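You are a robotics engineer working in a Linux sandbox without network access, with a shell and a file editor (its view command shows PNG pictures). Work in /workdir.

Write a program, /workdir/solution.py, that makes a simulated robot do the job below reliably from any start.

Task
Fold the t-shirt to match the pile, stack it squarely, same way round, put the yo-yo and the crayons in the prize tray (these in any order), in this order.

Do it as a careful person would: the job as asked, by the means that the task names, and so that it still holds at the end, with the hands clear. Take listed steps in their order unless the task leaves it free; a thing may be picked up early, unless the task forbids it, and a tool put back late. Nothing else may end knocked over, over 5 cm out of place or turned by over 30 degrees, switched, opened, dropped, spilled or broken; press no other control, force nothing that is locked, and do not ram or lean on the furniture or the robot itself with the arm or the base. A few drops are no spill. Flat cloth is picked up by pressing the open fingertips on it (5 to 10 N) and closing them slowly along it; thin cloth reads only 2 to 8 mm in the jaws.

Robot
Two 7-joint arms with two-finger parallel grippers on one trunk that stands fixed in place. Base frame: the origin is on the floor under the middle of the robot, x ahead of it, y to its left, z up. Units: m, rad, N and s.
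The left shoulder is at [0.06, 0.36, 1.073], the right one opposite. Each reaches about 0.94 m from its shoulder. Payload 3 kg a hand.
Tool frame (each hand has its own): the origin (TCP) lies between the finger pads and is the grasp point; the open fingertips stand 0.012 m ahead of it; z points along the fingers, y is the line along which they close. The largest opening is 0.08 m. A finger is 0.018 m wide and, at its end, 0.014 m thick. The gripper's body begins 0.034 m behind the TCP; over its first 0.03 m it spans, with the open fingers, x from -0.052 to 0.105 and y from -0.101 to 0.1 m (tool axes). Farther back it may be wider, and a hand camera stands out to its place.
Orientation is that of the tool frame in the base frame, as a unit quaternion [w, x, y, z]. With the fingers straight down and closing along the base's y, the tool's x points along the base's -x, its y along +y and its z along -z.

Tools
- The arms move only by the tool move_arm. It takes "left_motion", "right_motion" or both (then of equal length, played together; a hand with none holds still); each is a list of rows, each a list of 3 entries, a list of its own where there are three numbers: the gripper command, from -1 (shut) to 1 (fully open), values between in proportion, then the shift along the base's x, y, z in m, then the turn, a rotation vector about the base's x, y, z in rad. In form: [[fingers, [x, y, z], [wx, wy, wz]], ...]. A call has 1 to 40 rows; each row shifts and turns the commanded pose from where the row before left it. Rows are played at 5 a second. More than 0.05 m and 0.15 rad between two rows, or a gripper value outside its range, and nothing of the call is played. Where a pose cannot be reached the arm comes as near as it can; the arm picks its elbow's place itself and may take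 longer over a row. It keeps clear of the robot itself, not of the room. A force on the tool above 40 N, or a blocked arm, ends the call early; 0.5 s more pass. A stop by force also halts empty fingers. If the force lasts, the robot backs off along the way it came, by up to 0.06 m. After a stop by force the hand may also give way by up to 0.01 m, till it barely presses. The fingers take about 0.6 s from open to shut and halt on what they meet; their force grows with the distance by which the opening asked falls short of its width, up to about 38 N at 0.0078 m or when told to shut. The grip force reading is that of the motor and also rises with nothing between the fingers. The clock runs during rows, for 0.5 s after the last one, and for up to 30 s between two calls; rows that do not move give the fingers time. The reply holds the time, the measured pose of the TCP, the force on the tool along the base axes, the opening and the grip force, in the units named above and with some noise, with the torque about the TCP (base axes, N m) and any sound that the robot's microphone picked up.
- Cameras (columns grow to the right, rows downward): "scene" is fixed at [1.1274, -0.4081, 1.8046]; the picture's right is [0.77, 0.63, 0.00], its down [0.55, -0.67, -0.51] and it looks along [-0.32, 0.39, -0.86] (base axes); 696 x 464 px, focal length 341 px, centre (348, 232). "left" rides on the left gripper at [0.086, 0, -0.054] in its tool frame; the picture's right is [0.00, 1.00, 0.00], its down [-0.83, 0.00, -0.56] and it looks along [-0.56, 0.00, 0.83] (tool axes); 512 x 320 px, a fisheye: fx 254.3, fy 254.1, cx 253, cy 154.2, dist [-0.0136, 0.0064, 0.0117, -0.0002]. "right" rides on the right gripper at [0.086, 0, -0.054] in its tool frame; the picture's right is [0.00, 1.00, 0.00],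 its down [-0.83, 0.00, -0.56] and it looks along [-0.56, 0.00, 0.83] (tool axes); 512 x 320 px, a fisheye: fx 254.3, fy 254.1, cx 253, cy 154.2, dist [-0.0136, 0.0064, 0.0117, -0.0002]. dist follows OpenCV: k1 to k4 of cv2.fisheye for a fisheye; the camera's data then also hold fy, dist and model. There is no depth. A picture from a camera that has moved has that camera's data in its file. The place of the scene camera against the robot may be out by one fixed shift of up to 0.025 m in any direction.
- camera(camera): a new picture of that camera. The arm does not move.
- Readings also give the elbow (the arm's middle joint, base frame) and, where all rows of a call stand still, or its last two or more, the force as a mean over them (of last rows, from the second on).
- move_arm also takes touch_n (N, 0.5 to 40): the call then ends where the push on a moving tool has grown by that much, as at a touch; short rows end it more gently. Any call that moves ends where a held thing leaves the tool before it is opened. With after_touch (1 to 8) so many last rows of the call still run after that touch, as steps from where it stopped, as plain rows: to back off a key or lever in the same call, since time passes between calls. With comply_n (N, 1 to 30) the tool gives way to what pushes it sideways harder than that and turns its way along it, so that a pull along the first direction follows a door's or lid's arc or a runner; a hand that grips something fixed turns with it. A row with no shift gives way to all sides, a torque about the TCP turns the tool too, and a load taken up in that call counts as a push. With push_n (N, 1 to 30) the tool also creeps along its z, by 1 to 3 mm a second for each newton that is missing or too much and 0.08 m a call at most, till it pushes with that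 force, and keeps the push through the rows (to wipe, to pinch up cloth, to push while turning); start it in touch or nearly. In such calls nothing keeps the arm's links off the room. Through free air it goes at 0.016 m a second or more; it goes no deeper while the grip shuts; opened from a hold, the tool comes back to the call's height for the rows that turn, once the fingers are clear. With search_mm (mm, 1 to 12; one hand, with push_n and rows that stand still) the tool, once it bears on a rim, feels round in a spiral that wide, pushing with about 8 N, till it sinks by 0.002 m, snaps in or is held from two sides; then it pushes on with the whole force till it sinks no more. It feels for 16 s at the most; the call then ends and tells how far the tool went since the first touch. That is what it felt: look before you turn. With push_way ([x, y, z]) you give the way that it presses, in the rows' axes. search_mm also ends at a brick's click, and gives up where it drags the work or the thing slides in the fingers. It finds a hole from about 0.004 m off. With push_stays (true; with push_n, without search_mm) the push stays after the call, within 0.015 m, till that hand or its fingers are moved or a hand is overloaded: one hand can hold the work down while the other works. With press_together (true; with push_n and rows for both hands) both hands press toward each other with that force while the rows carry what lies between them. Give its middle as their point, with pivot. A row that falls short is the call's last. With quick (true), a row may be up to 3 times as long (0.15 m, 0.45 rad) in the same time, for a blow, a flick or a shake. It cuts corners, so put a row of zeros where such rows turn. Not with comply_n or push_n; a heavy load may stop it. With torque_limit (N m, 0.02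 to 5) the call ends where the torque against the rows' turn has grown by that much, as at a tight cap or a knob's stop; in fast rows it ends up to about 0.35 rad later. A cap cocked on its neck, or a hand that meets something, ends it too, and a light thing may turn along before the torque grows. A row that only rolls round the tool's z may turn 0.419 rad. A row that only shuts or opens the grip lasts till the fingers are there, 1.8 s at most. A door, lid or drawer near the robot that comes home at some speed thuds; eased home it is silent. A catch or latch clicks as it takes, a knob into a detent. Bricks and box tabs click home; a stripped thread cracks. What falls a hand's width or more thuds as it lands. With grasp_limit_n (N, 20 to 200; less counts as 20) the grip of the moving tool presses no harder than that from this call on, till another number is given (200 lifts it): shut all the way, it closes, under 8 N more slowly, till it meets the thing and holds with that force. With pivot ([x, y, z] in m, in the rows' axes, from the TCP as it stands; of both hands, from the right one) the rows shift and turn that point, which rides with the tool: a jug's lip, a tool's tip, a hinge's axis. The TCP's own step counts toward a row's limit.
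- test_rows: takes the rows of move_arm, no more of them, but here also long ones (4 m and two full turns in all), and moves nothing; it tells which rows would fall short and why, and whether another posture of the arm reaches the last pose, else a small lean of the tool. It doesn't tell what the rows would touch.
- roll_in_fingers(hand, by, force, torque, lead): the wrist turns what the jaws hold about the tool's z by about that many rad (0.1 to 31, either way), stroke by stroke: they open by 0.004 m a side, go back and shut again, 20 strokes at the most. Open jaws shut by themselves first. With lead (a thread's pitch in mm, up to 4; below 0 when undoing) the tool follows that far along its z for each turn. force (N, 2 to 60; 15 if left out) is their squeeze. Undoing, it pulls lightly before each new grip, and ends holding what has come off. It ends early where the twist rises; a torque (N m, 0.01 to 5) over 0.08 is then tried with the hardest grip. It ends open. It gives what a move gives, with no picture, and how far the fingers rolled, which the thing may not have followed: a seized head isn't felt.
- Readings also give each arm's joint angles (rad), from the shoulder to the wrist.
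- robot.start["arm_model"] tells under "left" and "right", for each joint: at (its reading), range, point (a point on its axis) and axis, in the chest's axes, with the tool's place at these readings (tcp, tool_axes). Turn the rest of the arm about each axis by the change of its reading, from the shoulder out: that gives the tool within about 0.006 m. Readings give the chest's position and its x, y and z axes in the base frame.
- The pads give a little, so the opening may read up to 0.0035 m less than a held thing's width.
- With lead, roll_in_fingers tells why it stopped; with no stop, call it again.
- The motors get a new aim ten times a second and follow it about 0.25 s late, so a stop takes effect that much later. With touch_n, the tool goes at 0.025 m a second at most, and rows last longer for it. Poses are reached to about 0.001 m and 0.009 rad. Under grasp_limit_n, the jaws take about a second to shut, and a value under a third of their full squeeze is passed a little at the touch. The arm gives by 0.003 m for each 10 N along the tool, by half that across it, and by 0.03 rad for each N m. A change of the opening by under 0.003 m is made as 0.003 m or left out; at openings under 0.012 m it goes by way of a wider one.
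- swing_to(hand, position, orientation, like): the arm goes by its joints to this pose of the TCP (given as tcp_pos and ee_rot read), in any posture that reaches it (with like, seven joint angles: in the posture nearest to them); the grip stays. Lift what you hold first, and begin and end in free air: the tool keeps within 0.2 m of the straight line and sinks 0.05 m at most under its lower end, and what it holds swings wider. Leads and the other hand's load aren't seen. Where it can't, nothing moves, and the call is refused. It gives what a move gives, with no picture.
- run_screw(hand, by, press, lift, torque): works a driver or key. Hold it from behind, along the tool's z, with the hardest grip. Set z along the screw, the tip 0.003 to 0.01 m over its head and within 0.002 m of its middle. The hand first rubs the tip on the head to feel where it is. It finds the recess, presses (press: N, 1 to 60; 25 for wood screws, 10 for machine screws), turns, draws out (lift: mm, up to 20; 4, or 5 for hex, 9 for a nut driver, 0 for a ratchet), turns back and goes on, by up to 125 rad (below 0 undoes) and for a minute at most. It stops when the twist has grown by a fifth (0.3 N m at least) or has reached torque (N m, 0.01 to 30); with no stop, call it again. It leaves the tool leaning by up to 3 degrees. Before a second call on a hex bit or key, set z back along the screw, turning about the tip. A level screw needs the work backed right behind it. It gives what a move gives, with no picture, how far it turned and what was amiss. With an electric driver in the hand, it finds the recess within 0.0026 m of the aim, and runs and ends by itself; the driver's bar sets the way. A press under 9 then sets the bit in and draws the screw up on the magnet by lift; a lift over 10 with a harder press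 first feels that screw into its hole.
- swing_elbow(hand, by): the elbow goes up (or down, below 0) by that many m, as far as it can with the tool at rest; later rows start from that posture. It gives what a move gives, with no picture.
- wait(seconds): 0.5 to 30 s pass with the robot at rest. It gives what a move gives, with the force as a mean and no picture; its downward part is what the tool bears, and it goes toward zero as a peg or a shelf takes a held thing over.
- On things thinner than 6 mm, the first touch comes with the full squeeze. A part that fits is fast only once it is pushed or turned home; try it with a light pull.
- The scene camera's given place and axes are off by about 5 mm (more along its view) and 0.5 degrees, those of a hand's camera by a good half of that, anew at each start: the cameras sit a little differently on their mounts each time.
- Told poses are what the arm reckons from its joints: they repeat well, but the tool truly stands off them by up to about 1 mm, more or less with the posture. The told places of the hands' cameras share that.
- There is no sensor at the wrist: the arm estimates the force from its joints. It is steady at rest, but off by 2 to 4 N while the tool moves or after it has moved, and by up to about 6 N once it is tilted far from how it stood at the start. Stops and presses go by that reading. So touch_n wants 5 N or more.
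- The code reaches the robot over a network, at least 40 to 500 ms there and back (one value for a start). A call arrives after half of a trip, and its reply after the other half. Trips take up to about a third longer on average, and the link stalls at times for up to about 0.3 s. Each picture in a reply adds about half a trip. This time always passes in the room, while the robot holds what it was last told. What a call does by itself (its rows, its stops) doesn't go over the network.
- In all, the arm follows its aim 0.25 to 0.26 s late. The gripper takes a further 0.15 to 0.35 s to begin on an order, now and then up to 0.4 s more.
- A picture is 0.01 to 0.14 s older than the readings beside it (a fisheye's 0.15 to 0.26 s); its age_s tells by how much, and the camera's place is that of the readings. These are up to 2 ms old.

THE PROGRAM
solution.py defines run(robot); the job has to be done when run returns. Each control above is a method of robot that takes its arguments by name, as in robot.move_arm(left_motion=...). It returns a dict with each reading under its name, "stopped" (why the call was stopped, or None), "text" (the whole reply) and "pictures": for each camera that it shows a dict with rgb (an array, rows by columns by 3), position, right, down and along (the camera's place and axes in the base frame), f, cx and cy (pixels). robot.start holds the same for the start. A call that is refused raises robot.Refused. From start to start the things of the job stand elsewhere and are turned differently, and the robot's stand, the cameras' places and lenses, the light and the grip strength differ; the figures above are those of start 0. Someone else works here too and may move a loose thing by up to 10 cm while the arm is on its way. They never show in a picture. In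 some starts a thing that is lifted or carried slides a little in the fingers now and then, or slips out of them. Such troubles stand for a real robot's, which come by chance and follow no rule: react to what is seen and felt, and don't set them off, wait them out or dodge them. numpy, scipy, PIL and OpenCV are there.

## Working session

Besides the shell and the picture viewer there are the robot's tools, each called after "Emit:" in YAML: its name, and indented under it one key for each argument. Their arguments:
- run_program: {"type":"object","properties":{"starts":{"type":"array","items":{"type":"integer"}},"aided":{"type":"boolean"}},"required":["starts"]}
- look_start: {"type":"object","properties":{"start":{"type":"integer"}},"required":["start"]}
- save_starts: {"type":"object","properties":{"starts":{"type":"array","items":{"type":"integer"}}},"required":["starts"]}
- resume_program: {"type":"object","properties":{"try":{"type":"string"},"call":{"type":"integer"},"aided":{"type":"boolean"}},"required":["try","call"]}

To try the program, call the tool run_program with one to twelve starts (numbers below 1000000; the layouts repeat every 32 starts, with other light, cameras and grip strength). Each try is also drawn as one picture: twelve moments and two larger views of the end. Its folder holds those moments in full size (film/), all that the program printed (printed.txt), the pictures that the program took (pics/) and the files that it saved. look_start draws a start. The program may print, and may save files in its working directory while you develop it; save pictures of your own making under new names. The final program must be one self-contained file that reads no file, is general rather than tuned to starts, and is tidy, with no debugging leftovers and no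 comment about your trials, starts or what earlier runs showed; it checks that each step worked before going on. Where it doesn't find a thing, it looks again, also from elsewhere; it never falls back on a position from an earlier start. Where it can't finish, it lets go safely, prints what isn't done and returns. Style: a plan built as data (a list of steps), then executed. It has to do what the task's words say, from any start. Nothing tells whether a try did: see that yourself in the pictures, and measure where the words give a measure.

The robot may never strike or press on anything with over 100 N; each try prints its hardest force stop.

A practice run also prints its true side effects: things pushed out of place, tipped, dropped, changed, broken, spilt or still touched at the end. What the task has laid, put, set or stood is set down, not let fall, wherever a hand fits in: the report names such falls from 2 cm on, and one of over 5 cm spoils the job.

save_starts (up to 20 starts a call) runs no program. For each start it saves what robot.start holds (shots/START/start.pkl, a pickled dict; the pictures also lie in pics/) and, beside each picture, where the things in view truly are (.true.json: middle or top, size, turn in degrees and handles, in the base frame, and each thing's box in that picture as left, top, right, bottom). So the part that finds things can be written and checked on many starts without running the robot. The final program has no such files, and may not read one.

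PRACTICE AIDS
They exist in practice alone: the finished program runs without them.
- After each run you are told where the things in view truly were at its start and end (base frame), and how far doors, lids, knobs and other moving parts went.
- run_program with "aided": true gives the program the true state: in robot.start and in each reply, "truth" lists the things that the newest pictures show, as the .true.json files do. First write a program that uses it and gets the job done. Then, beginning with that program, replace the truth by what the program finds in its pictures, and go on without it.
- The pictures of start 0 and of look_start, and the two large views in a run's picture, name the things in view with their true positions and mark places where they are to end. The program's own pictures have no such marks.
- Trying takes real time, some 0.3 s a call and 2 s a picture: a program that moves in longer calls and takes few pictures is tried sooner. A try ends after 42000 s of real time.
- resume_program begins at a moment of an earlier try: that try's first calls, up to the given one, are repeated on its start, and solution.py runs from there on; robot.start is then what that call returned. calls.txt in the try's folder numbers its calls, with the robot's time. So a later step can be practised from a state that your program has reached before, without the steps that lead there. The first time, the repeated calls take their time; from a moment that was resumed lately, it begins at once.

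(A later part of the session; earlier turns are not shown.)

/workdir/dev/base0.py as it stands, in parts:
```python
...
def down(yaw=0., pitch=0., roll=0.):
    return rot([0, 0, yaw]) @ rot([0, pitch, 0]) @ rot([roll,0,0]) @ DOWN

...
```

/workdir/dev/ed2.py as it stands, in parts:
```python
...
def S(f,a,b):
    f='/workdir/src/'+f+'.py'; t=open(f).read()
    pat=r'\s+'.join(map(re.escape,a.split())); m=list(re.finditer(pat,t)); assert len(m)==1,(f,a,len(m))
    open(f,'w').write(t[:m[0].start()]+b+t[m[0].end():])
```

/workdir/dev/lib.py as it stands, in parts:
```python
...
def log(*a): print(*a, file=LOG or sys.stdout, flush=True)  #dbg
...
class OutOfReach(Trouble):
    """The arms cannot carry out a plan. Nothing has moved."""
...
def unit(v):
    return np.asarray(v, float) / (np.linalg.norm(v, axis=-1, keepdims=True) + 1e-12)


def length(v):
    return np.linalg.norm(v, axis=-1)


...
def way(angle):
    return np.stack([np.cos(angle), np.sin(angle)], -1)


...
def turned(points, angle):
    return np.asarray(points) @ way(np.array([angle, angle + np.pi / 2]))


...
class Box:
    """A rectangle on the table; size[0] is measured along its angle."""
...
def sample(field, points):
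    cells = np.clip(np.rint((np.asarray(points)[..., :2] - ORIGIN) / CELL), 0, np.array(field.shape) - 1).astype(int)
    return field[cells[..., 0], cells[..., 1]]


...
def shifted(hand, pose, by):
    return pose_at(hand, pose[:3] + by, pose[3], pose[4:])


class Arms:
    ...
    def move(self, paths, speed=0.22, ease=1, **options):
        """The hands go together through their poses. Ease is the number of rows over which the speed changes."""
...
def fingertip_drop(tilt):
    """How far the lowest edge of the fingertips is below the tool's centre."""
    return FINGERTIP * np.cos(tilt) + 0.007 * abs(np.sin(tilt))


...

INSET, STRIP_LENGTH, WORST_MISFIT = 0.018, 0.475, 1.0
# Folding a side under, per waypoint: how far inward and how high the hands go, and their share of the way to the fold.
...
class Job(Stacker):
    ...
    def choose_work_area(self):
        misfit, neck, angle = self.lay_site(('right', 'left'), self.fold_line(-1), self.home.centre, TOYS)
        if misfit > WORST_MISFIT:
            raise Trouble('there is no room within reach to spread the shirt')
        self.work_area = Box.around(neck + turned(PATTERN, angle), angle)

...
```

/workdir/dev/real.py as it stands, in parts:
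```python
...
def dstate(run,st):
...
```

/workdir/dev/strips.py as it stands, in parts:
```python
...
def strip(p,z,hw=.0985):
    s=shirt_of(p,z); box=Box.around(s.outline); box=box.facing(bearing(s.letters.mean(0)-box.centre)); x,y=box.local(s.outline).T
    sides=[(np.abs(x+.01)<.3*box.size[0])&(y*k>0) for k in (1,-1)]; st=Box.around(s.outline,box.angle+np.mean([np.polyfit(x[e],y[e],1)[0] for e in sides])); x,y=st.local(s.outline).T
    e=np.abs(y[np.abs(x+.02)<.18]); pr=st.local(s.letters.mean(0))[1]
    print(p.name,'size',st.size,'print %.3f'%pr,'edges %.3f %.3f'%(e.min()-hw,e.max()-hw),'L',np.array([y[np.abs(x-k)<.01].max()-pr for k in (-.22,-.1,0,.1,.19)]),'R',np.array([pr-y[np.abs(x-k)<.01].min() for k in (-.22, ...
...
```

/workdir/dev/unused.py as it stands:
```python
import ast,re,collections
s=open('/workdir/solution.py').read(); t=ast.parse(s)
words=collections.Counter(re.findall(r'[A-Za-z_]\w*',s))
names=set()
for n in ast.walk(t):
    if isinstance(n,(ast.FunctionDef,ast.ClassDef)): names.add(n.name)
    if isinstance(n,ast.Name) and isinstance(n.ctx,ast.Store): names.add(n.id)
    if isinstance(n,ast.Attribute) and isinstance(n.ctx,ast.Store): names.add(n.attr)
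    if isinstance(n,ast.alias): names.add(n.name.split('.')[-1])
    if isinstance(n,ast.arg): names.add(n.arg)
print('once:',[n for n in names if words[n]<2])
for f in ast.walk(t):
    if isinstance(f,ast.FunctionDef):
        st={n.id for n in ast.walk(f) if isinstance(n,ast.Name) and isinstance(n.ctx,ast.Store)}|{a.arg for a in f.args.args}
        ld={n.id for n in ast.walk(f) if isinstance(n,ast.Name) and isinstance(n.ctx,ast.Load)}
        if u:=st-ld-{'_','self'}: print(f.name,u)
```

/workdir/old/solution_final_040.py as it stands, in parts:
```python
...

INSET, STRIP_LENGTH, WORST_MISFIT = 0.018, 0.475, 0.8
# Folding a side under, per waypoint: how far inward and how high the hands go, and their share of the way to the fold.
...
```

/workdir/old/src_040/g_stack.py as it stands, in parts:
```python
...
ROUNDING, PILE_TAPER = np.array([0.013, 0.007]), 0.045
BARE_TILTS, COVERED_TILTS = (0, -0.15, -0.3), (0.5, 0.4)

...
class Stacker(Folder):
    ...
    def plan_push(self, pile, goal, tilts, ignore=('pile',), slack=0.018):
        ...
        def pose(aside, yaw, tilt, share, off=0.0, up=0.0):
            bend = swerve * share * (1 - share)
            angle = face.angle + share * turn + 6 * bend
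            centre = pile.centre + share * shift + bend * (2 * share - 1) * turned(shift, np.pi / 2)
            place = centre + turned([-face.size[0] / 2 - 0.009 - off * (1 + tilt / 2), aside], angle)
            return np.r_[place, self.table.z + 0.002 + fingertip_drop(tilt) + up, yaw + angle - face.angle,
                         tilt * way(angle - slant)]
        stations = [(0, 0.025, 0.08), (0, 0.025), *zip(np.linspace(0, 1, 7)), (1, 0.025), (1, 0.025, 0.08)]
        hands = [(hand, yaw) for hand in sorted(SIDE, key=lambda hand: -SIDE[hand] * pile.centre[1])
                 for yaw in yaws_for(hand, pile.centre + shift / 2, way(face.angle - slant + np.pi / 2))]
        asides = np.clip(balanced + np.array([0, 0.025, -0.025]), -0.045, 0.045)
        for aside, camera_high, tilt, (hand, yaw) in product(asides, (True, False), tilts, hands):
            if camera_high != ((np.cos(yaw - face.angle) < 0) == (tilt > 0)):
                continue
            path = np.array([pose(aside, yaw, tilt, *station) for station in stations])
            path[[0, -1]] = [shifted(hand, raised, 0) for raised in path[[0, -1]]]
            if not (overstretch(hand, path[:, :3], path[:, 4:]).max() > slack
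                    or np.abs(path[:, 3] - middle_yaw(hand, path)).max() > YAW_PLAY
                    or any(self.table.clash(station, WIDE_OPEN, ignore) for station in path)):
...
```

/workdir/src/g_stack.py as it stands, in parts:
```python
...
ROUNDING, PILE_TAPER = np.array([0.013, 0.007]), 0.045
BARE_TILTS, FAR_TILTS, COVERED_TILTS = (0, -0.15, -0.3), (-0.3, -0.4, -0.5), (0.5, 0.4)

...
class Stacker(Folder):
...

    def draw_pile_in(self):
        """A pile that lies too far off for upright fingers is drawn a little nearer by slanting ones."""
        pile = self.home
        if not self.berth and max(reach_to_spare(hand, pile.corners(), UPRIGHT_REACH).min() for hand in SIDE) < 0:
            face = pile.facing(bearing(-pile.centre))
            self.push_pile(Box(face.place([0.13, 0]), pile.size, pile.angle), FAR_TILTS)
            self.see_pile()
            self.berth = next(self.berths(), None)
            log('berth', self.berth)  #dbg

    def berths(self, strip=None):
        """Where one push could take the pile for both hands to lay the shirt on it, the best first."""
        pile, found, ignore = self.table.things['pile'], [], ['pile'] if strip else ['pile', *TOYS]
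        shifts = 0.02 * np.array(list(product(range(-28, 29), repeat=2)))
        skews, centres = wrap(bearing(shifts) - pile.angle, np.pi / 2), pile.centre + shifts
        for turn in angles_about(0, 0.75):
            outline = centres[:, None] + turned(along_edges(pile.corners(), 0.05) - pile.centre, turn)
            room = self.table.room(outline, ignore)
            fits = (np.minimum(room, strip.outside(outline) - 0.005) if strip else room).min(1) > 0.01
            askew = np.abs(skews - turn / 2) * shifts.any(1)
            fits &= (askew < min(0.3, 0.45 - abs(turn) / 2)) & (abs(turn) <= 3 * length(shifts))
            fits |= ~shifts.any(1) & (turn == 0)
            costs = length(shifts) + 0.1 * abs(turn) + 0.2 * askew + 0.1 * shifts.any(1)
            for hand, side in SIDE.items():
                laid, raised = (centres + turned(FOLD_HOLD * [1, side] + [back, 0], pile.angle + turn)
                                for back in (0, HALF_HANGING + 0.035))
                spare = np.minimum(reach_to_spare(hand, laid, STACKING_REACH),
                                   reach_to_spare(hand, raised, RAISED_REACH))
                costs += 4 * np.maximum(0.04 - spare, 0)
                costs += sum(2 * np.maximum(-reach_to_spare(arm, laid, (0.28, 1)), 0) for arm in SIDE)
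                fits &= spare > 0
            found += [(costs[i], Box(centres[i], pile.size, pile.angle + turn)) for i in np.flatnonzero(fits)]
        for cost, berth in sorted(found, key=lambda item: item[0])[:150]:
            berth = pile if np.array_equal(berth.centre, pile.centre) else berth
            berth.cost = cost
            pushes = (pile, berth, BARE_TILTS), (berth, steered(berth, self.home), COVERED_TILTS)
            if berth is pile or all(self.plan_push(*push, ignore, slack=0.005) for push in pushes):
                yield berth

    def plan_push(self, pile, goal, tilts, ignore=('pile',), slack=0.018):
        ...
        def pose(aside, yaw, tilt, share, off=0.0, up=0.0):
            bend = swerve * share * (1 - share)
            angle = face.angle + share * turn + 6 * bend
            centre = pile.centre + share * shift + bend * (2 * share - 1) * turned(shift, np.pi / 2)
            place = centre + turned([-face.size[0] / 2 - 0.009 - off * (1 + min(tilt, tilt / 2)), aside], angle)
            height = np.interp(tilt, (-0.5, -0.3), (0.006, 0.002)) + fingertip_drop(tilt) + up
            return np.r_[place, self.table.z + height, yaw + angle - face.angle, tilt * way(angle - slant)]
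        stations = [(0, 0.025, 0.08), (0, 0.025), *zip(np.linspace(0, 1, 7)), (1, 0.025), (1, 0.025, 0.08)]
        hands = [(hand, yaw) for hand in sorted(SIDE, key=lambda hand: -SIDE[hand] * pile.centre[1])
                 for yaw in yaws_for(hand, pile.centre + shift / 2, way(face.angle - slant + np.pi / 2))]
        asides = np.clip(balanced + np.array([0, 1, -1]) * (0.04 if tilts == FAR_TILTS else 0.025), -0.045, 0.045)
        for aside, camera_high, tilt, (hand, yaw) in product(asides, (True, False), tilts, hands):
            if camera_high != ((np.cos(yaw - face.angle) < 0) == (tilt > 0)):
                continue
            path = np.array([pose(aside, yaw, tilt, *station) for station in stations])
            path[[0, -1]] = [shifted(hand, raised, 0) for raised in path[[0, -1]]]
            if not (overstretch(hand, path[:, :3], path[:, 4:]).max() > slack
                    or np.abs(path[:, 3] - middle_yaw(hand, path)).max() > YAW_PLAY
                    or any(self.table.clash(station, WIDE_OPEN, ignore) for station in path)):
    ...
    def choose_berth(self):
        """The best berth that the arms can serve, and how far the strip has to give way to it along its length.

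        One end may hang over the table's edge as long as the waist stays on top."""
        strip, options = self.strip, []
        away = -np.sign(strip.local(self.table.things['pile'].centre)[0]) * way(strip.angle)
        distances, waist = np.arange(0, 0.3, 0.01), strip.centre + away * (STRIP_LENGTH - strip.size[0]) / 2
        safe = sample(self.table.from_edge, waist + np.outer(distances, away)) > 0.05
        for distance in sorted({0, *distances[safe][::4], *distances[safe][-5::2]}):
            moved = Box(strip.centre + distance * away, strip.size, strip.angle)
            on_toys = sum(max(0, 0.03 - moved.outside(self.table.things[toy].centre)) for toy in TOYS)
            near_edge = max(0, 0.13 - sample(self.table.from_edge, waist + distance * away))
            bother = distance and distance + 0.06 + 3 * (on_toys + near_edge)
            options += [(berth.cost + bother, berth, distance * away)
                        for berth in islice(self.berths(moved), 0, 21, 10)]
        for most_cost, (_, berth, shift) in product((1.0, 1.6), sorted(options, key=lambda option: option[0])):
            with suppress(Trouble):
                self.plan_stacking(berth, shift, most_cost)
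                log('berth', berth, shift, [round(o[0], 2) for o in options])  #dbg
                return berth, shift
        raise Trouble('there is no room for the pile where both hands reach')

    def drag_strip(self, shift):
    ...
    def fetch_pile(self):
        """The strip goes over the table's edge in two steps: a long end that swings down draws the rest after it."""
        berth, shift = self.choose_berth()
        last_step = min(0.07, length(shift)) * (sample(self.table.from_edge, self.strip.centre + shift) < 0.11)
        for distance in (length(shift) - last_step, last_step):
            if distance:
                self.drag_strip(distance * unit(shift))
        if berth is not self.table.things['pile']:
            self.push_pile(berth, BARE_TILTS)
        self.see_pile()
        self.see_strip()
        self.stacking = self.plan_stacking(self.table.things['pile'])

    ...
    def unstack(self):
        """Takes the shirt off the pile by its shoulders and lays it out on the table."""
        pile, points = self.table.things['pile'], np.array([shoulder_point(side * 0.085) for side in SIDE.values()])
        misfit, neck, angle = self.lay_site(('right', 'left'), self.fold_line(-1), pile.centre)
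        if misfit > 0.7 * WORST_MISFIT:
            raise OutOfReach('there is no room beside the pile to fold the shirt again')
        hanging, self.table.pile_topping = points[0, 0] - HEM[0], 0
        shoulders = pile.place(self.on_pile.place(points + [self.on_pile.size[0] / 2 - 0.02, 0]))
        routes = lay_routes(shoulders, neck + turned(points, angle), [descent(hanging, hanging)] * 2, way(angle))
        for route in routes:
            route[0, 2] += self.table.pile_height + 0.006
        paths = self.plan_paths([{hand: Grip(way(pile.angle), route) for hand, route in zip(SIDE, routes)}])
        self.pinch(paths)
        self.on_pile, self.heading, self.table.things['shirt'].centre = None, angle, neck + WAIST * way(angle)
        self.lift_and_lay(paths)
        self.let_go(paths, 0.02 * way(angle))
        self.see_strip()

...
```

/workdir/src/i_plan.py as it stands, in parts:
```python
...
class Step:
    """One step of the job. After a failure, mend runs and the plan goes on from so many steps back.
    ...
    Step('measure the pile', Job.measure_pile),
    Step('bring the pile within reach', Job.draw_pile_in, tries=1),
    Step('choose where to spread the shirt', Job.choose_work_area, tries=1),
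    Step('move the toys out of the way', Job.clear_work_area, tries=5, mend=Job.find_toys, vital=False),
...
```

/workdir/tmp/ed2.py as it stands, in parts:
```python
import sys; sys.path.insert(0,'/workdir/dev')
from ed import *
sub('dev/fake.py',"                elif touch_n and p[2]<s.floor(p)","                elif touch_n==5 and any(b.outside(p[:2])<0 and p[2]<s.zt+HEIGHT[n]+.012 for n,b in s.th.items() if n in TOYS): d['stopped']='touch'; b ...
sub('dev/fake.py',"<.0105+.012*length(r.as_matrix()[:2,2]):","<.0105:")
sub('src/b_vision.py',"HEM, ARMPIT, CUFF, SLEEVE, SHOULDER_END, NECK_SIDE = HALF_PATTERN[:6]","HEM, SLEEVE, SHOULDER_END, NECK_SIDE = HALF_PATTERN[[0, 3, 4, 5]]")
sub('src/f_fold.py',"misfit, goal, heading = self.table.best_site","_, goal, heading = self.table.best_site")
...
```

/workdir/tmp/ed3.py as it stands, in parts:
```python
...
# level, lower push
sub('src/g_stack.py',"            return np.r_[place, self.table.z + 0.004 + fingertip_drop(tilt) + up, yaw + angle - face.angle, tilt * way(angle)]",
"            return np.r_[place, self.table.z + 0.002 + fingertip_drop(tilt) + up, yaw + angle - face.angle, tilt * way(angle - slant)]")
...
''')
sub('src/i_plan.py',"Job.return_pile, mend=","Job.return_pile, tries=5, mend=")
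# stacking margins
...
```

```bash
cd /workdir && cat src/h_toys.py
```

```text
# ---------------------------------------------------------------- the toys

TOY_FORCE, TOY_GRIP = 20, 0.018
# A toy is set down on the tray's floor, or let go just over it where the rim is in the way of a far-leaning hand.
TRAY_FLOORS = (0.004, 0.012, 0.02)
# A toy in a corner of the tray has its middle this far from the edges.
NOOK = 0.042
CARRY_HEIGHT = 0.042
LIFTED = np.array([0, 0, CARRY_HEIGHT, 0, 0, 0])


def is_round(toy):
    return toy.size[0] < 1.3 * toy.size[1]


def rim_of(toy):
    """Points round a toy, from its middle."""
    if is_round(toy):
        return way(np.arange(8) * np.pi / 4) * toy.size[1] / 2
    return along_edges(toy.corners(), 0.02) - toy.centre


def extra_height(name, toy):
    """A toy that looks hardly wider than it is thick stands on its edge."""
    return 0.021 * (toy.size[1] < HEIGHT[name] + 0.011)


def snug_gap(toy):
    return min(WIDE_OPEN, toy.size[1] + (0.016 if is_round(toy) else 0.01))


def lies_within(tray, toy):
    return tray.outside(toy.centre + rim_of(toy)).max() < 0.002


def overhang(tray, toy):
    """The way in which a toy sticks out over the tray's rim."""
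    outline = tray.local(toy.centre + rim_of(toy))
    return unit(turned((outline - np.clip(outline, 0.005 - tray.size / 2, tray.size / 2 - 0.005)).sum(0), tray.angle))


def strain(hand, position, lean):
    """The cost of reaching beyond what is easy; it is over 1 for what is out of reach."""
    return 4 * overstretch(hand, position, lean) + 10 * (overstretch(hand, position, lean, UTMOST_STRETCH) > 0)


class Job(Stacker):
    def locate(self, name, picture):
        """Updates a thing's place from a picture that shows the whole of it."""
        view = picture.from_above(self.table.z + 0.7 * HEIGHT[name])
        found = [blob for blob in things_in(view, name, self.table.from_edge > -0.02)[:1] if wholly_seen(blob, view)]
        if found:
            self.table.things[name] = Box.around(GRID[found[0]])
            log('   found', name, self.table.things[name]); draw(self, picture, None, along_edges(self.table.things[name].corners(), 0.008), 0.7 * HEIGHT[name], self.table.things[name].centre, (150, 120))  #dbg
        return bool(found)

    def find(self, name):
        last, extent = self.table.things[name].centre, self.table.extent
        sweep = [(extent.place(extent.size * share), 0.55) for share in product((0.1, -0.2), (0.25, 0, -0.25))]
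        for target, height in [(last, 0.32), (last + [0.05, 0], 0.55), *sweep]:
            if self.locate(name, self.look(target, height)):
                if length(self.table.things[name].centre - target) > 0.04 or height > 0.4:
                    self.locate(name, self.look(self.table.things[name].centre, 0.32))
                return self.table.things[name]
        raise Trouble(f'the {name} is not in sight')

    def find_toys(self):
        return {name: self.find(name) for name in TOYS}

    def grasps(self, name, hand):
        """The best ways to take the toy, and nothing else, across its width: (cost, tilt, pose) for each tilt.

        It may also be taken short of its middle."""
        toy, found = self.table.things[name], []
        closings = way(np.arange(0, np.pi, np.pi / 12) if is_round(toy) else np.array([toy.angle + np.pi / 2]))
        yaws = np.concatenate([yaws_for(hand, toy.centre, closing) for closing in closings])
        off_middle = np.clip(0.011 - reach_to_spare(hand, toy.centre, RAISED_REACH), 0.25 * toy.size[0] - 0.003, 0.022)
        floor = TRAY_FLOORS[0] * (self.table.things['tray'].outside(toy.centre) < 0)
        z = self.table.z + floor + TOY_GRIP + 0.7 * extra_height(name, toy)

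        def cost(pose):
            wide, snug = (self.table.straddles(pose, gap, [name]) for gap in (WIDE_OPEN, snug_gap(toy)))
            return (strain(hand, pose[:3], pose[4:]) + 10 * self.table.clash(pose, 0, [name]) + 0.02 * wide + snug
                    + 0.004 * abs(pose[3] - middle_yaw(hand, pose)))
        for tilt, short in [*product(np.arange(-0.7, 0.45, 0.1), [0]), *product((-0.7, -0.6, -0.45, 0), [off_middle])]:
            poses = [np.r_[toy.centre + short * way(yaw), z, yaw, tilt * way(yaw)] for yaw in yaws]
            costs = [cost(pose) for pose in poses]
            if min(costs) < 1:
                found.append((min(costs) + 0.03 * abs(tilt) + short, tilt, poses[np.argmin(costs)]))
        return found

    def plan_carry(self, name, places, misfit, floors=(0,)):
        """The best (cost, hand, pose to take, pose to put) for moving a toy to one of the places, keeping it level.

        misfit(places, rim) rates the places, given the outline of the toy and the fingers about its middle.
        The floors are the heights at which it may be let go."""
        toy, plans = self.table.things[name], []
        for hand in SIDE:
            for (cost, tilt, take), twist in product(self.grasps(name, hand), np.arange(-2.55, 2.6, 0.15)):
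                yaw = middle_yaw(hand, places.mean(0)) + twist
                put = np.r_[turned(take[:2] - toy.centre, yaw - take[3]), take[2], yaw, tilt * way(yaw)]
                fingers = Box(put[:2], np.array([0.022, toy.size[1] + 0.04]), yaw).corners()
                fits = (cost + misfit(places, np.vstack([turned(rim_of(toy), yaw - take[3]), fingers]))
                        + 0.002 * abs(yaw - take[3]))
                fits += 10 * (np.abs(yaw - middle_yaw(hand, places)) > YAW_PLAY)
                for floor in floors:
                    shifts = at_height(places, floor)
                    costs = fits + 3 * (floor - floors[0]) + strain(hand, put[:3] + shifts, put[4:])
                    best = np.argsort(costs)[:25]
                    if costs[best[0]] < min([1] + [plan[0] for plan in plans]):
                        costs = costs[best] + 20 * self.table.clash(put, toy.size[1] + 0.008, [name], shifts[best])
                        plans.append((costs.min(), hand, take, put + np.pad(shifts[best[costs.argmin()]], (0, 3))))
        return min(plans, key=lambda plan: plan[0], default=None)

    def slide(self, name, pulls):
        """Presses lightly on a toy that cannot be taken where it lies, and slides it by the best of the pulls."""
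        arms, table, toy = self.arms, self.table, self.table.things[name]
        hand = min(SIDE, key=lambda hand: length(toy.centre - SHOULDER[hand][:2]))
        outward, middle = bearing(toy.centre - SHOULDER[hand][:2]), middle_yaw(hand, toy.centre)
        spots = toy.centre + np.vstack([[0, 0], rim_of(Box(toy.centre, toy.size - 0.03, toy.angle))])

        def cost(pose):
            barred = table.clash(pose, 0, [name]) > 0 or abs(pose[3] - middle) > YAW_PLAY
            return (strain(hand, pose[:3], pose[4:]) + 10 * barred + length(pose[:2] - toy.centre)
                    + 0.1 * length(pose[4:] - 0.7 * way(outward)))
        top, tilts = table.z + HEIGHT[name] + extra_height(name, toy), (0, 0.55, 0.7, 0.82)
        press = min((np.r_[spot, top + fingertip_drop(tilt), middle + wrap(angle + np.pi - middle), tilt * way(angle)]
                     for spot, tilt, angle in product(spots, tilts, angles_about(outward, 0.6))), key=cost)

        def freedom(shift):
            on_the_way = np.outer((0.2, 0.5, 1), shift)
            room = table.room(toy.centre + rim_of(toy) + on_the_way[:, None, :2], [name]).min(1)
            spare = reach_to_spare(hand, toy.centre + shift[:2], UPRIGHT_REACH)
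            return (np.minimum(0.03, room).sum() + min(0.1, spare) / 2
                    - 5 * table.clash(press, 0, [name], on_the_way).max())
        pull = max(at_height(pulls, 0), key=freedom)
        log('slide', name, hand, press, pull)  #dbg
        if cost(press) > 1:
            raise OutOfReach(f'no hand gets at the {name}')
        arms.gap[hand] = 0.015
        arms.travel({**ASIDE, hand: shifted(hand, press, [0, 0, 0.045])}, table.z + 0.14)
        if not arms.move({hand: press - [0, 0, 0.008, 0, 0, 0]}, speed=0.008, touch_n=5):
            raise Trouble(f'the fingers did not meet the {name}')
        arms.move({hand: arms.pose(hand) + np.pad(pull, (0, 3))}, speed=0.04, push_n=5, push_way=[0, 0, -1])
        arms.move({hand: arms.pose(hand) + LIFTED}, speed=0.1)
        toy.centre = toy.centre + pull[:2]

    def draw_tray_in(self):
        """Where the hands do not reach two of the tray's corners, one hooks its near rim and draws it in a little."""
        arms, table, tray = self.arms, self.table, self.find('tray')
        hand = max(SIDE, key=lambda hand: reach_to_spare(hand, tray.centre))
        if np.sum(reach_to_spare(hand, tray.corners(NOOK), RAISED_REACH) > 0) > 1:
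            return
        face = tray.facing(bearing(tray.centre - SHOULDER[hand][:2]))
        inside = at_height(face.place([0.026 - face.size[0] / 2, 0]), table.z + HEIGHT['tray'])
        middle = middle_yaw(hand, inside)
        yaw = middle + np.clip(wrap(face.angle + np.pi - middle), -YAW_PLAY, YAW_PLAY)
        hook = pose_at(hand, inside, yaw, limits=UTMOST_STRETCH)
        path = [hook, hook - np.pad(0.036 * way(face.angle), (0, 4))]
        log('draw_tray_in', hook, strain(hand, hook[:3], hook[4:]), [table.clash(pose, PINCH_GAP, ['tray']) for pose in path])  #dbg
        if strain(hand, inside, hook[4:]) < 1 and not any(table.clash(pose, PINCH_GAP, ['tray']) for pose in path):
            arms.gap[hand] = PINCH_GAP
            arms.travel({**ASIDE, hand: hook + LIFTED}, table.z + 0.14)
            arms.move({hand: path}, speed=0.02, touch_n=10)
            arms.move({hand: arms.pose(hand) + LIFTED}, speed=0.05)

    def way_between(self, name, hand, take, put):
        """Poses low over the table, by way of a point that keeps hand and toy off other things."""
        vias = np.vstack([(take + put)[:2] / 2, GRID[::16, ::16][self.table.from_edge[::16, ::16] > 0.03]])
        costs, poses = 0.01 * (length(vias - take[:2]) + length(vias - put[:2])), []
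        shunned = [toy for toy in TOYS if toy != name] + (['pile'] if self.on_pile else ['pile', 'shirt'])
        for share in np.linspace(0, 1, 13):
            pose = take + share * (put - take) + LIFTED
            pose[4:] = turned(take[4:], pose[3] - take[3])
            shifts = at_height((vias - vias[0]) * (1 - abs(2 * share - 1)), 0)
            places = pose[:3] + shifts
            costs += (self.table.clash(pose, WIDE_OPEN, [name], shifts - [0, 0, 0.01])
                      + 3 * overstretch(hand, places, pose[4:]))
            for other in shunned:
                costs += np.maximum(0.055 - self.table.things[other].outside(places[:, :2]), 0)
            poses.append(pose + np.pad(shifts, ((0, 0), (0, 3))))
        return np.array(poses)[:, costs.argmin()]

    def check_grip(self, name, hand):
        if (abs(self.arms.width(hand) - self.table.things[name].size[1]) > 0.015
                or 'left the tool' in self.arms.reading['text']):
            raise Trouble(f'the {name} is not in the jaws')

    def set_down(self, name, hand, put):
        """Lowers the hand. Where it meets something, it tries again a little nearer to the tray's middle.

        A toy that has tilted in the jaws lands early, but still lower than it would on the rim."""
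        arms, tray = self.arms, self.table.things['tray']
        inward = -np.sign(tray.local(put[:2]))
        for nudge in np.array([[0, 0], [0.007, 0.007], [0.007, -0.007]]):
            early = 0.021 * (nudge.any() or is_round(self.table.things[name]))
            spot = put + np.pad(turned(nudge * inward, tray.angle), (0, 4))
            if nudge.any():
                arms.move({hand: [arms.pose(hand) + LIFTED / 4, spot + LIFTED]}, speed=0.05)
            arms.move({hand: spot - [0, 0, 0.001, 0, 0, 0]}, speed=0.012, touch_n=7)
            if arms.pose(hand)[2] < max(put[2] + 0.0065, self.table.z + TOY_GRIP + early):
                return True
            self.check_grip(name, hand)
        return False

    def carry(self, name, hand, take, put):
        arms, toy = self.arms, self.table.things[name]
        log('carry', name, hand, take, put)  #dbg
        arms.gap[hand] = snug_gap(toy) if self.table.straddles(take, WIDE_OPEN, [name]) else WIDE_OPEN
        arms.travel({**ASIDE, hand: shifted(hand, take, -0.06 * tool_axes(take)[:, 2])}, self.table.z + 0.14)
        arms.move({hand: take}, speed=0.02, touch_n=10)
        view = arms.picture(hand, arms.gap[hand]).from_above(take[2])
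        between = view['seen'] & (length(GRID - toy.centre) < 0.02)
        log('   between', between.sum(), view['table'][between].sum())  #dbg
        if length((arms.pose(hand) - take)[:3]) > 0.006 or (view['table'] & between).sum() > 0.6 * between.sum():
            raise Trouble(f'the {name} is not between the fingers')
        arms.jaws([hand], 0, grasp_limit_n=TOY_FORCE)
        self.check_grip(name, hand)
        arms.move({hand: self.way_between(name, hand, take, put)}, speed=0.15, ease=2)
        self.check_grip(name, hand)
        if not self.set_down(name, hand, put):
            arms.move({hand: self.way_between(name, hand, put, take) + LIFTED / 2}, speed=0.15, ease=2)
            raise Trouble(f'something is in the way of the {name}')
        arms.jaws([hand], arms.width(hand) + 0.01)
        arms.move({hand: arms.pose(hand) + 1.5 * LIFTED}, speed=0.1)
        turn = put[3] - take[3]
        self.table.things[name] = Box(put[:2] + turned(toy.centre - take[:2], turn), toy.size, toy.angle + turn)

    def put_in_tray(self, name):
        """The first toy has to leave room for the second. Where no hand reaches both a toy and the tray, the toy is
        passed on by way of the table."""
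        others, shifted_in_tray = [self.table.things[other] for other in TOYS if other != name], False
        for _ in range(6):
            tray, toy = self.find('tray'), self.find(name)
            nearest = max(SIDE, key=lambda hand: reach_to_spare(hand, tray.centre))
            nooks, is_first = tray.corners(NOOK), any(tray.outside(other.centre) > 0 for other in others)
            remote = 4 * np.maximum(0.03 - reach_to_spare(nearest, nooks), 0)

            def room_left(outlines):
                return length(outlines[..., None, :] - nooks).min(-2)

            def in_tray(spots, rim):
                outline = spots[:, None] + rim
                margins = [tray.size[i] / 2 - 0.005 - np.abs(tray.local(outline)[..., i]).max(1) for i in (0, 1)]
                margins = np.array(margins + [other.outside(outline).min(1) for other in others])
                tight = 10 * np.maximum(0.003 - margins, 0) + np.maximum(0.011 - margins, 0)
                hogging = np.interp(room_left(outline), (0, 0.047, 0.06), (0.24, 0.006, 0)) + remote - remote.min()
                return tight.sum(0) + is_first * hogging.min(-1)

            def on_table(spots, rim):
                spare = np.minimum(self.table.room(spots, [name]), reach_to_spare(nearest, spots, UPRIGHT_REACH))
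                return 3 * np.maximum(0.13 - spare, 0) + 0.02 * length(spots - tray.centre)
            inside = tray.outside(toy.centre) < -0.012
            leaves_room = not is_first or room_left(toy.centre + rim_of(toy)).max() > 0.036
            if inside and lies_within(tray, toy) and (shifted_in_tray or leaves_room):
                return
            plan = self.plan_carry(name, GRID[::2, ::2][tray.outside(GRID[::2, ::2]) < -0.02], in_tray, TRAY_FLOORS)
            hard_to_take = (reach_to_spare(nearest, toy.centre, UPRIGHT_REACH) < 0.08
                            or self.table.room(toy.centre, [name]) < 0.08)
            if hard_to_take and not inside and (not plan or plan[0] > 0.08):
                plan = self.plan_carry(name, GRID[::8, ::8][self.table.from_edge[::8, ::8] > 0.1], on_table)
            log('plan', plan)  #dbg
            shifted_in_tray = inside
            if inside and (not plan or plan[0] > 0.25):
                if lies_within(tray, toy):
                    return
                self.slide(name, [-0.03 * overhang(tray, toy)])
            elif plan:
                self.carry(name, *plan[1:])
            elif hard_to_take:
                self.slide(name, 0.11 * way(np.arange(0, 2 * np.pi, 0.15)))
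            else:
                raise OutOfReach('the tray is out of reach')
        raise Trouble(f'the {name} is not in the tray')

    def check_tray(self):
        tray = self.find('tray')
        for name, toy in self.find_toys().items():
            if not lies_within(tray, toy):
                raise Trouble(f'the {name} is not in the tray')

    def back_off(self):
        """Sets down what the hands hold and takes them away."""
        arms = self.arms
        shut = [hand for hand in SIDE if not arms.gap[hand]]
        for hand in shut:
            arms.jaws([hand], 0)
            if arms.width(hand) > 0.025:
                arms.touch_down(hand, arms.pose(hand)[2] - self.table.z - 0.015)
        if high := [hand for hand in shut if arms.pose(hand)[2] > self.table.z + 0.1]:
            arms.move({hand: shifted(hand, arms.pose(hand), [0, 0, self.table.z + 0.09 - arms.pose(hand)[2]])
                       for hand in high}, speed=0.12)
        if shut:
            self.let_go(shut)

    def choose_work_area(self):
        misfit, neck, angle = self.lay_site(('right', 'left'), self.fold_line(-1), self.home.centre, TOYS)
        if misfit > WORST_MISFIT:
            raise Trouble('there is no room within reach to spread the shirt')
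        self.work_area = Box.around(neck + turned(PATTERN, angle), angle)

    def clear_work_area(self):
        """Moves aside any toy that lies where the shirt is to be spread."""
        area, heap = self.work_area, self.table.things['shirt']
        lane = Box.around(np.vstack([self.home.corners(), (self.berth or self.home).corners()]))
        places = GRID[::8, ::8][self.table.from_edge[::8, ::8] > 0.05]
        places = places[np.minimum(heap.outside(places), lane.outside(places)) > 0.08]
        for name in 3 * TOYS:
            if area.outside(self.table.things[name].corners()).min() < 0.04:
                toy = self.find(name)

                def misfit(spots, rim):
                    outline = spots[:, None] + rim
                    return (np.maximum(0.12 - area.outside(outline).min(1), 0) + 0.03 * length(spots - toy.centre)
                            + 3 * np.maximum(0.035 - self.table.room(outline, [name]).min(1), 0))
                plan = self.plan_carry(name, places, misfit)
                log('park', name, area, plan)  #dbg
                if plan and area.outside(plan[3][:2]) > area.outside(toy.centre) + 0.02:
                    self.carry(name, *plan[1:])

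    def withdraw(self):
        self.arms.travel(ASIDE, self.table.z + 0.2 if self.table else LOOKOUT['left'][2])
```

```bash
cd /workdir && for s in 416 418 360; do echo "== $s"; grep -E "^(berth|plan_lay|DO|trouble|final|   strip|push)" runs/055_start$s/log.txt | cut -c1-200; done; cat dev/t_fake.py; head -5 tmp/fake_040.txt; grep -vc "All done" tmp/fake_040.txt; grep -v "All done" tmp/fake_040.txt | cut -c1-200 | head -20
```

```text
== 416
berth Box(centre=array([ 0.426, -0.374]), size=array([0.231, 0.208]), angle=np.float64(0.013608335300463986))
plan_lay ('right', 'left') 0.5470167725218301 [ 0.475 -0.51 ] -1.5551725978558109 [-1.    -0.016]
DO plan_flat
   strip Box(centre=array([ 0.48 , -0.296]), size=array([0.482, 0.216]), angle=np.float64(-1.5727222757418329)) widths [np.float64(0.212), np.float64(0.205), np.float64(0.202), np.float64(0.204), np.f
berth Box(centre=array([ 0.386, -0.454]), size=array([0.231, 0.208]), angle=np.float64(0.16360833530046398)) [0.   0.23] [np.float64(1.14), np.float64(1.3), np.float64(1.14), np.float64(1.22), np.floa
push right [ 0.399 -1.007  0.749  1.389  0.     0.   ] [ 0.413 -0.564  0.749  1.689 -0.     0.   ]
final [0.231 0.207] [-0.116 -0.106] [0.123 0.115] size [0.237 0.22 ] out/edge/mid/turn [0.003 0.011 0.011 0.033] widths [0.202 0.216 0.22 ]
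push right [ 0.383 -0.336  0.751  1.803  0.115 -0.487] [ 0.426 -0.783  0.751  1.479 -0.046 -0.498]
final [-0.002 -0.002] 0.035693644578656425 size [0.238 0.221]
trouble the crayons is not between the fingers
== 418
berth Box(centre=array([ 0.421, -0.375]), size=array([0.232, 0.21 ]), angle=np.float64(-0.0014893728396270234))
plan_lay ('right', 'left') 0.6112418162919118 [ 0.49 -0.48] -1.5338493792815227 [-0.999 -0.037]
DO plan_flat
   strip Box(centre=array([ 0.486, -0.238]), size=array([0.488, 0.223]), angle=np.float64(-1.559267974947199)) widths [np.float64(0.219), np.float64(0.21), np.float64(0.198), np.float64(0.196), np.flo
berth Box(centre=array([ 0.381, -0.475]), size=array([0.232, 0.21 ]), angle=np.float64(0.14851062716037297)) [-0.002  0.16 ] [np.float64(0.98), np.float64(1.06), np.float64(1.13), np.float64(1.13), np
push right [ 0.325 -0.969  0.753  1.524  0.     0.   ] [ 0.382 -0.59   0.753  1.674 -0.     0.   ]
final [0.232 0.209] [-0.118 -0.11 ] [0.127 0.102] size [0.241 0.211] out/edge/mid/turn [ 0.002  0.011  0.011 -0.037] widths [0.205 0.205 0.205]
push right [ 0.376 -0.355  0.755  1.811  0.119 -0.486] [ 0.373 -0.742  0.755  1.614  0.022 -0.5  ]
final [0.015 0.   ] 0.021230672997015164 size [0.243 0.209]
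== 360
berth Box(centre=array([ 0.433, -0.426]), size=array([0.228, 0.205]), angle=np.float64(0.3010379705366999))
plan_lay ('right', 'left') 0.40039512559903495 [ 0.52  -0.465] -1.5323537421012245 [-0.999 -0.038]
DO plan_flat
   strip Box(centre=array([ 0.518, -0.221]), size=array([0.48 , 0.194]), angle=np.float64(-1.5984755226577636)) widths [np.float64(0.193), np.float64(0.183), np.float64(0.182), np.float64(0.183), np.f
berth Box(centre=array([ 0.433, -0.466]), size=array([0.228, 0.205]), angle=np.float64(0.3010379705366999)) [0.004 0.16 ] [np.float64(0.92), np.float64(0.99), np.float64(1.08), np.float64(1.15), np.fl
push right [ 0.509 -1.017  0.759  1.827  0.038 -0.145] [ 0.449 -0.577  0.759  1.827  0.038 -0.145]
final [0.227 0.205] [-0.111 -0.099] [0.126 0.109] size [0.239 0.207] out/edge/mid/turn [0.006 0.012 0.003 0.021] widths [0.186 0.199 0.207]
push right [ 0.383 -0.353  0.76   1.945  0.183 -0.465] [ 0.453 -0.8    0.76   1.917  0.17  -0.47 ]
final [-0.009 -0.004] -0.004636281374052753 size [0.238 0.208]
import sys,os,time,io,contextlib,traceback
sys.path.insert(0,'/workdir/dev')
import lib
from lib import *
from fake import Fake
from multiprocessing import Pool
lib.ROUNDING=np.zeros(2); REAL=lib.attempt; from pickle import dump as pickle_dump
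def one(st):
    os.chdir('/workdir'); r=Fake(st); d='tmp/f_start%d'%st; os.makedirs(d,exist_ok=True); os.chdir(d); t=time.time(); lib.LOG=open('log.txt','w'); out=io.StringIO()
    for f in os.listdir('.'):
        if f!='log.txt': os.remove(f)
    if len(sys.argv)>4: lib.pickle=type('P',(),{'dump':staticmethod(lambda *a:0)})
    from plot import plot
    def attempt(job,action,real=REAL):
        ok=real(job,action)
        if job.table and 'pile' in job.table.things and not os.path.exists('plot.png') and (not ok or action is Job.fetch_pile):
            plot(job,str(st)); job.arms.robot.Refused; pickle_dump(job,open('job.pkl','wb'))
            if os.environ.get('STOP'): raise SystemExit
        return ok
    lib.attempt=attempt
    try:
        with contextlib.redirect_stdout(out): run(r)
    except SystemExit: pass
    except Exception: out.write(traceback.format_exc()[-700:])
    ok=[r.th['tray'].outside(r.th[n].centre)<-.02 for n in TOYS]; e=r.th['pile'].local(r.xy)
    return '%d %.0fs sim%.0f %s toys%s off%s %s'%(st,time.time()-t,r.d['clock'],' '.join(r.events),sum(ok),np.round((e.max(0)+e.min(0))/2,3),out.getvalue().strip().replace('\n','|'))
if __name__=='__main__':
    from variants import variants
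    S=sorted(v[0] for v in variants().values()) if sys.argv[1]=='all' else list(map(int,sys.argv[1:]))
    if sys.argv[1]=='all': sys.argv+=[0]*4
    cv2.setNumThreads(1)
    with Pool(2) as p:
        for l in p.imap(one,S): print(l,flush=True)
0 33s sim496 yl17 diag flat side strip one turned cl17 cr29 yl17 yr37 toys2 off[0.014 0.005] All done.
1 31s sim422 cl17 yr17 cr17 diag flat side strip turned cr21 yr21 toys2 off[0.013 0.005] All done.
2 30s sim419 cr17 yr17 diag flat side strip one turned cr21 yr21 toys2 off[0.013 0.006] All done.
3 30s sim399 cr17 yr17 diag flat side strip turned cr29 yr21 toys2 off[0.013 0.005] All done.
4 33s sim392 cl17 yl17 diag flat side strip turned cr21 yr21 toys2 off[0.013 0.005] All done.
9
5 11s sim44  toys0 off[0.126 0.662] Trouble: not found: pile|Trouble: not found: pile|Not done: find the things on the table; feel the height of the table; measure the pile; choose where to spread the
69 7s sim124  toys0 off[0.029 0.691] Trouble: the print on the pile does not show|Trouble: the print on the pile does not show|Trouble: the print on the pile does not show|Not done: measure the pile; 
97 5s sim62  toys0 off[0.05  0.656] Trouble: there is no room within reach to spread the shirt|Not done: choose where to spread the shirt; move the toys out of the way; lay the shirt flat; fold its si
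208 11s sim42  toys0 off[0.04  0.609] Trouble: not found: pile|Trouble: not found: pile|Not done: find the things on the table; feel the height of the table; measure the pile; choose where to spread t
225 4s sim62  toys0 off[0.049 0.657] Trouble: there is no room within reach to spread the shirt|Not done: choose where to spread the shirt; move the toys out of the way; lay the shirt flat; fold its s
226 30s sim414 cr17 yr17 diag flat side strip turned!edge turned!edge turned!edge toys0 off[0.173 0.997] Trouble: the sides are not folded evenly|Trouble: the shirt is not in sight|Trouble: the shirt 
1008 26s sim244 cr17 yr17 diag flat!leaf side strip toys0 off[0.192 0.681] Trouble: there is no room for the pile where both hands reach|Trouble: there is no room for the pile where both hands reach|T
1058 71s sim851 yr17 diag!yo-yo flat side strip turned turned one!yo-yo one!yo-yo+tray one!yo-yo+tray one!yo-yo+tray one!yo-yo+tray one!yo-yo+tray one!yo-yo+tray one!yo-yo+tray one!yo-yo+tray one!yo-y
1093 12s sim42  toys0 off[0.033 0.674] Trouble: not found: pile|Trouble: not found: pile|Not done: find the things on the table; feel the height of the table; measure the pile; choose where to spread 
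```

```bash
cd /workdir && cat > tmp/b.py <<'E'
import sys,time; sys.path.insert(0,'/workdir/dev')
from real import *
for b in ('054','055'):
  for st in (416,418,360,40,400,272,226,1026,1008,1040):
    t=open(f'/workdir/runs/{b}_start{st}/log.txt').read()
    m=re.search(r'^berth Box.*\)\) \[\s*(\S+)\s+(\S+)\s*\] \[np',t,re.M)
    if not m: continue
    job=dstate(f'{b}_start{st}',400); sh=np.array([float(m[1]),float(m[2])]); s=job.strips[0]
    print(b,st,sh,np.round(s.centre+sh,3),round(float(sample(job.table.from_edge,s.centre+sh)),3),'final' in t)
E
python3 tmp/b.py; cat dev/ed2.py
```

```text
054 416 [0.01 0.24] [ 0.489 -0.038] 0.057 True
054 418 [-0.007  0.2  ] [ 0.482 -0.057] 0.103 True
054 360 [0.004 0.2  ] [ 0.51  -0.032] 0.107 True
054 40 [0.005 0.2  ] [0.549 0.019] 0.105 True
054 400 [0.032 0.268] [ 0.51  -0.039] 0.027 False
054 272 [0.036 0.268] [ 0.515 -0.059] 0.036 False
054 1008 [0.026 0.279] [ 0.504 -0.069] 0.047 False
054 1040 [-0.086  0.181] [ 0.385 -0.067] 0.033 False
055 416 [0.   0.23] [ 0.48  -0.066] 0.087 True
055 418 [-0.002  0.16 ] [ 0.484 -0.078] 0.123 True
055 360 [0.004 0.16 ] [ 0.522 -0.061] 0.135 True
055 40 [-0.01  0.2 ] [ 0.544 -0.006] 0.13 True
055 400 [0.016 0.25 ] [ 0.497 -0.068] 0.052 True
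055 272 [-0.002  0.23 ] [ 0.48  -0.074] 0.048 False
055 226 [0.038 0.257] [ 0.558 -0.059] 0.05 False
055 1026 [0.033 0.228] [ 0.546 -0.072] 0.067 False
import sys,re; sys.path.insert(0,'/workdir/dev')
def S(f,a,b):
    f='/workdir/src/'+f+'.py'; t=open(f).read()
    pat=r'\s+'.join(map(re.escape,a.split())); m=list(re.finditer(pat,t)); assert len(m)==1,(f,a,len(m))
    open(f,'w').write(t[:m[0].start()]+b+t[m[0].end():])
```

```bash
cd /workdir && grep -l "^berth None" runs/*/log.txt tmp/f_start*/log.txt | tr '\n' ' '; python3 - <<'E'
import sys; sys.path.insert(0,'dev')
from ed2 import S
S('f_fold','0.018, 0.475, 1.0','0.018, 0.475, 0.8')
S('g_stack','BARE_TILTS, FAR_TILTS, COVERED_TILTS = (0, -0.15, -0.3), (-0.3, -0.4, -0.5), (0.5, 0.4)','BARE_TILTS, COVERED_TILTS = (0, -0.15, -0.3), (0.5, 0.4)')
t=open('src/g_stack.py').read(); a=t.index('    def draw_pile_in'); b=t.index('    def berths'); open('src/g_stack.py','w').write(t[:a]+t[b:])
S('g_stack','''place = centre + turned([-face.size[0] / 2 - 0.009 - off * (1 + min(tilt, tilt / 2)), aside], angle)
 height = np.interp(tilt, (-0.5, -0.3), (0.006, 0.002)) + fingertip_drop(tilt) + up
 return np.r_[place, self.table.z + height, yaw + angle - face.angle, tilt * way(angle - slant)]''',
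'''place = centre + turned([-face.size[0] / 2 - 0.009 - off * (1 + tilt / 2), aside], angle)
            return np.r_[place, self.table.z + 0.002 + fingertip_drop(tilt) + up, yaw + angle - face.angle,
                         tilt * way(angle - slant)]''')
S('g_stack','np.array([0, 1, -1]) * (0.04 if tilts == FAR_TILTS else 0.025)','np.array([0, 0.025, -0.025])')
S('g_stack','np.outer(distances, away)) > 0.05','np.outer(distances, away)) > 0.07')
S('g_stack',"One end may hang over the table's edge as long as the waist stays on top.","One end may hang over the table's edge as long as the waist stays well on top, or it would draw the rest down.")
S('g_stack','''"""The strip goes over the table's edge in two steps: a long end that swings down draws the rest after it."""
 berth, shift = self.choose_berth()
 last_step = min(0.07, length(shift)) * (sample(self.table.from_edge, self.strip.centre + shift) < 0.11)
 for distance in (length(shift) - last_step, last_step): if distance: self.drag_strip(distance * unit(shift))''',
'''berth, shift = self.choose_berth()
        if shift.any():
            self.drag_strip(shift)''')
S('g_stack','misfit > 0.7 * WORST_MISFIT','misfit > WORST_MISFIT')
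t=open('src/i_plan.py').read(); open('src/i_plan.py','w').write(t.replace("    Step('bring the pile within reach', Job.draw_pile_in, tries=1),\n",''))
S('h_toys','''arms.move({hand: shifted(hand, arms.pose(hand), [0, 0, self.table.z + 0.09 - arms.pose(hand)[2]]) for hand in high}, speed=0.12)''',
'''off_trunk = max(0, *(0.36 - pose[0] for pose in high.values()))
            with suppress(Trouble):
                arms.move({hand: [shifted(hand, pose, [off_trunk, 0, up]) for up in (0, self.table.z + 0.09 - pose[2])]
                           for hand, pose in high.items()}, speed=0.12)''')
S('h_toys','if high := [hand for hand in shut if arms.pose(hand)[2] > self.table.z + 0.1]:','if high := {hand: arms.pose(hand) for hand in shut if arms.pose(hand)[2] > self.table.z + 0.1}:')
S('h_toys','''def choose_work_area(self): misfit,''','''def choose_work_area(self):
        if not self.berth:
            raise OutOfReach('the pile cannot be brought to where both hands reach it')
        misfit,''')
E
python3 dev/build.py lib; cat dev/wrap.py | head -20; python3 dev/unused.py; diff -ru old/src_040 src | grep '^[+-]'
```

```text
runs/054_start1008/log.txt runs/054_start1040/log.txt runs/054_start272/log.txt runs/054_start400/log.txt runs/055_start1008/log.txt runs/055_start1040/log.txt runs/055_start272/log.txt runs/055_start400/log.txt tmp/f_start1008/log.txt tmp/f_start101/log.txt tmp/f_start225/log.txt tmp/f_start321/log.txt tmp/f_start353/log.txt tmp/f_start97/log.txt """Wraps code lines over 120 columns in src/*.py, keeping the AST."""
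import ast,glob,io,re,tokenize
W=120
RANK={'for':0,'if':1,'else':1,'or':2,'and':3,',':3,'+':5,'-':5,'&':5,'|':5,'<':7,'>':7}
def once(text,skip):
    lines=text.split('\n'); toks=list(tokenize.generate_tokens(io.StringIO(text).readline))
    for n,l in enumerate(lines):
        if len(l)<=W or l.endswith('#dbg') or l in skip: continue
        stack=[];c=[];prev=None;start_depth=None
        for t in toks:
            if t.start[0]>n+1: break
            if t.start[0]==n+1:
                if start_depth is None: start_depth=len(stack)
                if t.string in RANK and t.type in (tokenize.OP,tokenize.NAME) and l[:t.start[1]].strip():
                    if t.string==',' or l[t.end[1]:t.end[1]+1]==' ':
                        cut=t.end[1] if t.string==',' else t.start[1]
                        c.append((len(stack),RANK[t.string],cut,stack[-1] if stack else None))
            if t.type==tokenize.OP and t.string in '([{': stack.append(t.end[1])
            if t.type==tokenize.OP and t.string in ')]}': stack.pop()
        out=[]
once: ['numpy', 'fixtures']
on_table {'rim'}
--- old/src_040/f_fold.py	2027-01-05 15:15:00.126987966 +0000
+++ src/f_fold.py	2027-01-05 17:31:11.187594185 +0000
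-            return np.minimum(0.5 * along + 10 * np.maximum(along - 0.17, 0), 0.5 * aside + 60 * aside ** 2)
+            far_and_askew = 12 * np.maximum(along - 0.17, 0) * (angle - angles[0]) ** 2
+            return np.minimum(0.5 * along + far_and_askew, 0.5 * aside + 60 * aside ** 2)
--- old/src_040/g_stack.py	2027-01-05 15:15:00.127053106 +0000
+++ src/g_stack.py	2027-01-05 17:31:11.194101125 +0000
-    heading = way(bearing(shift) - skew * 0.04 / (shift @ shift + 0.04))
+    heading = way(bearing(shift) - skew * max(1 - length(shift) / 0.4, -0.1))
-        shifts = 0.02 * np.array(list(product(range(-25, 26), repeat=2)))
+        shifts = 0.02 * np.array(list(product(range(-28, 29), repeat=2)))
-        """The best berth that the arms can serve, and how far the strip has to give way to it along its length."""
+        """The best berth that the arms can serve, and how far the strip has to give way to it along its length.
+
+        One end may hang over the table's edge as long as the waist stays well on top, or it would draw the rest down."""
-        for distance in np.arange(0, 0.18, 0.04):
+        distances, waist = np.arange(0, 0.3, 0.01), strip.centre + away * (STRIP_LENGTH - strip.size[0]) / 2
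+        safe = sample(self.table.from_edge, waist + np.outer(distances, away)) > 0.07
+        for distance in sorted({0, *distances[safe][::4], *distances[safe][-5::2]}):
-            bother = distance and distance + 0.06 + 3 * on_toys
+            near_edge = max(0, 0.13 - sample(self.table.from_edge, waist + distance * away))
+            bother = distance and distance + 0.06 + 3 * (on_toys + near_edge)
-        route = [np.r_[end + share * (shift + 0.01 * unit(shift)), up, 0]
-                 for share, up in ((0, PINCH_HEIGHT), (0, 0.022), (1, 0.022))]
+        route = [np.r_[end + share * shift, up, 0] for share, up in ((0, PINCH_HEIGHT), (0, 0.022), (1, 0.022))]
-        _, neck, angle = self.lay_site(('right', 'left'), self.fold_line(-1), pile.centre)
+        misfit, neck, angle = self.lay_site(('right', 'left'), self.fold_line(-1), pile.centre)
+        if misfit > WORST_MISFIT:
+            raise OutOfReach('there is no room beside the pile to fold the shirt again')
--- old/src_040/h_toys.py	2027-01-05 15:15:00.127037216 +0000
+++ src/h_toys.py	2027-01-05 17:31:11.195104546 +0000
-        if high := [hand for hand in shut if arms.pose(hand)[2] > self.table.z + 0.1]:
-            arms.move({hand: shifted(hand, arms.pose(hand), [0, 0, self.table.z + 0.09 - arms.pose(hand)[2]])
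-                       for hand in high}, speed=0.12)
+        if high := {hand: arms.pose(hand) for hand in shut if arms.pose(hand)[2] > self.table.z + 0.1}:
+            off_trunk = max(0, *(0.36 - pose[0] for pose in high.values()))
+            with suppress(Trouble):
+                arms.move({hand: [shifted(hand, pose, [off_trunk, 0, up]) for up in (0, self.table.z + 0.09 - pose[2])]
+                           for hand, pose in high.items()}, speed=0.12)
+        if not self.berth:
+            raise OutOfReach('the pile cannot be brought to where both hands reach it')
```

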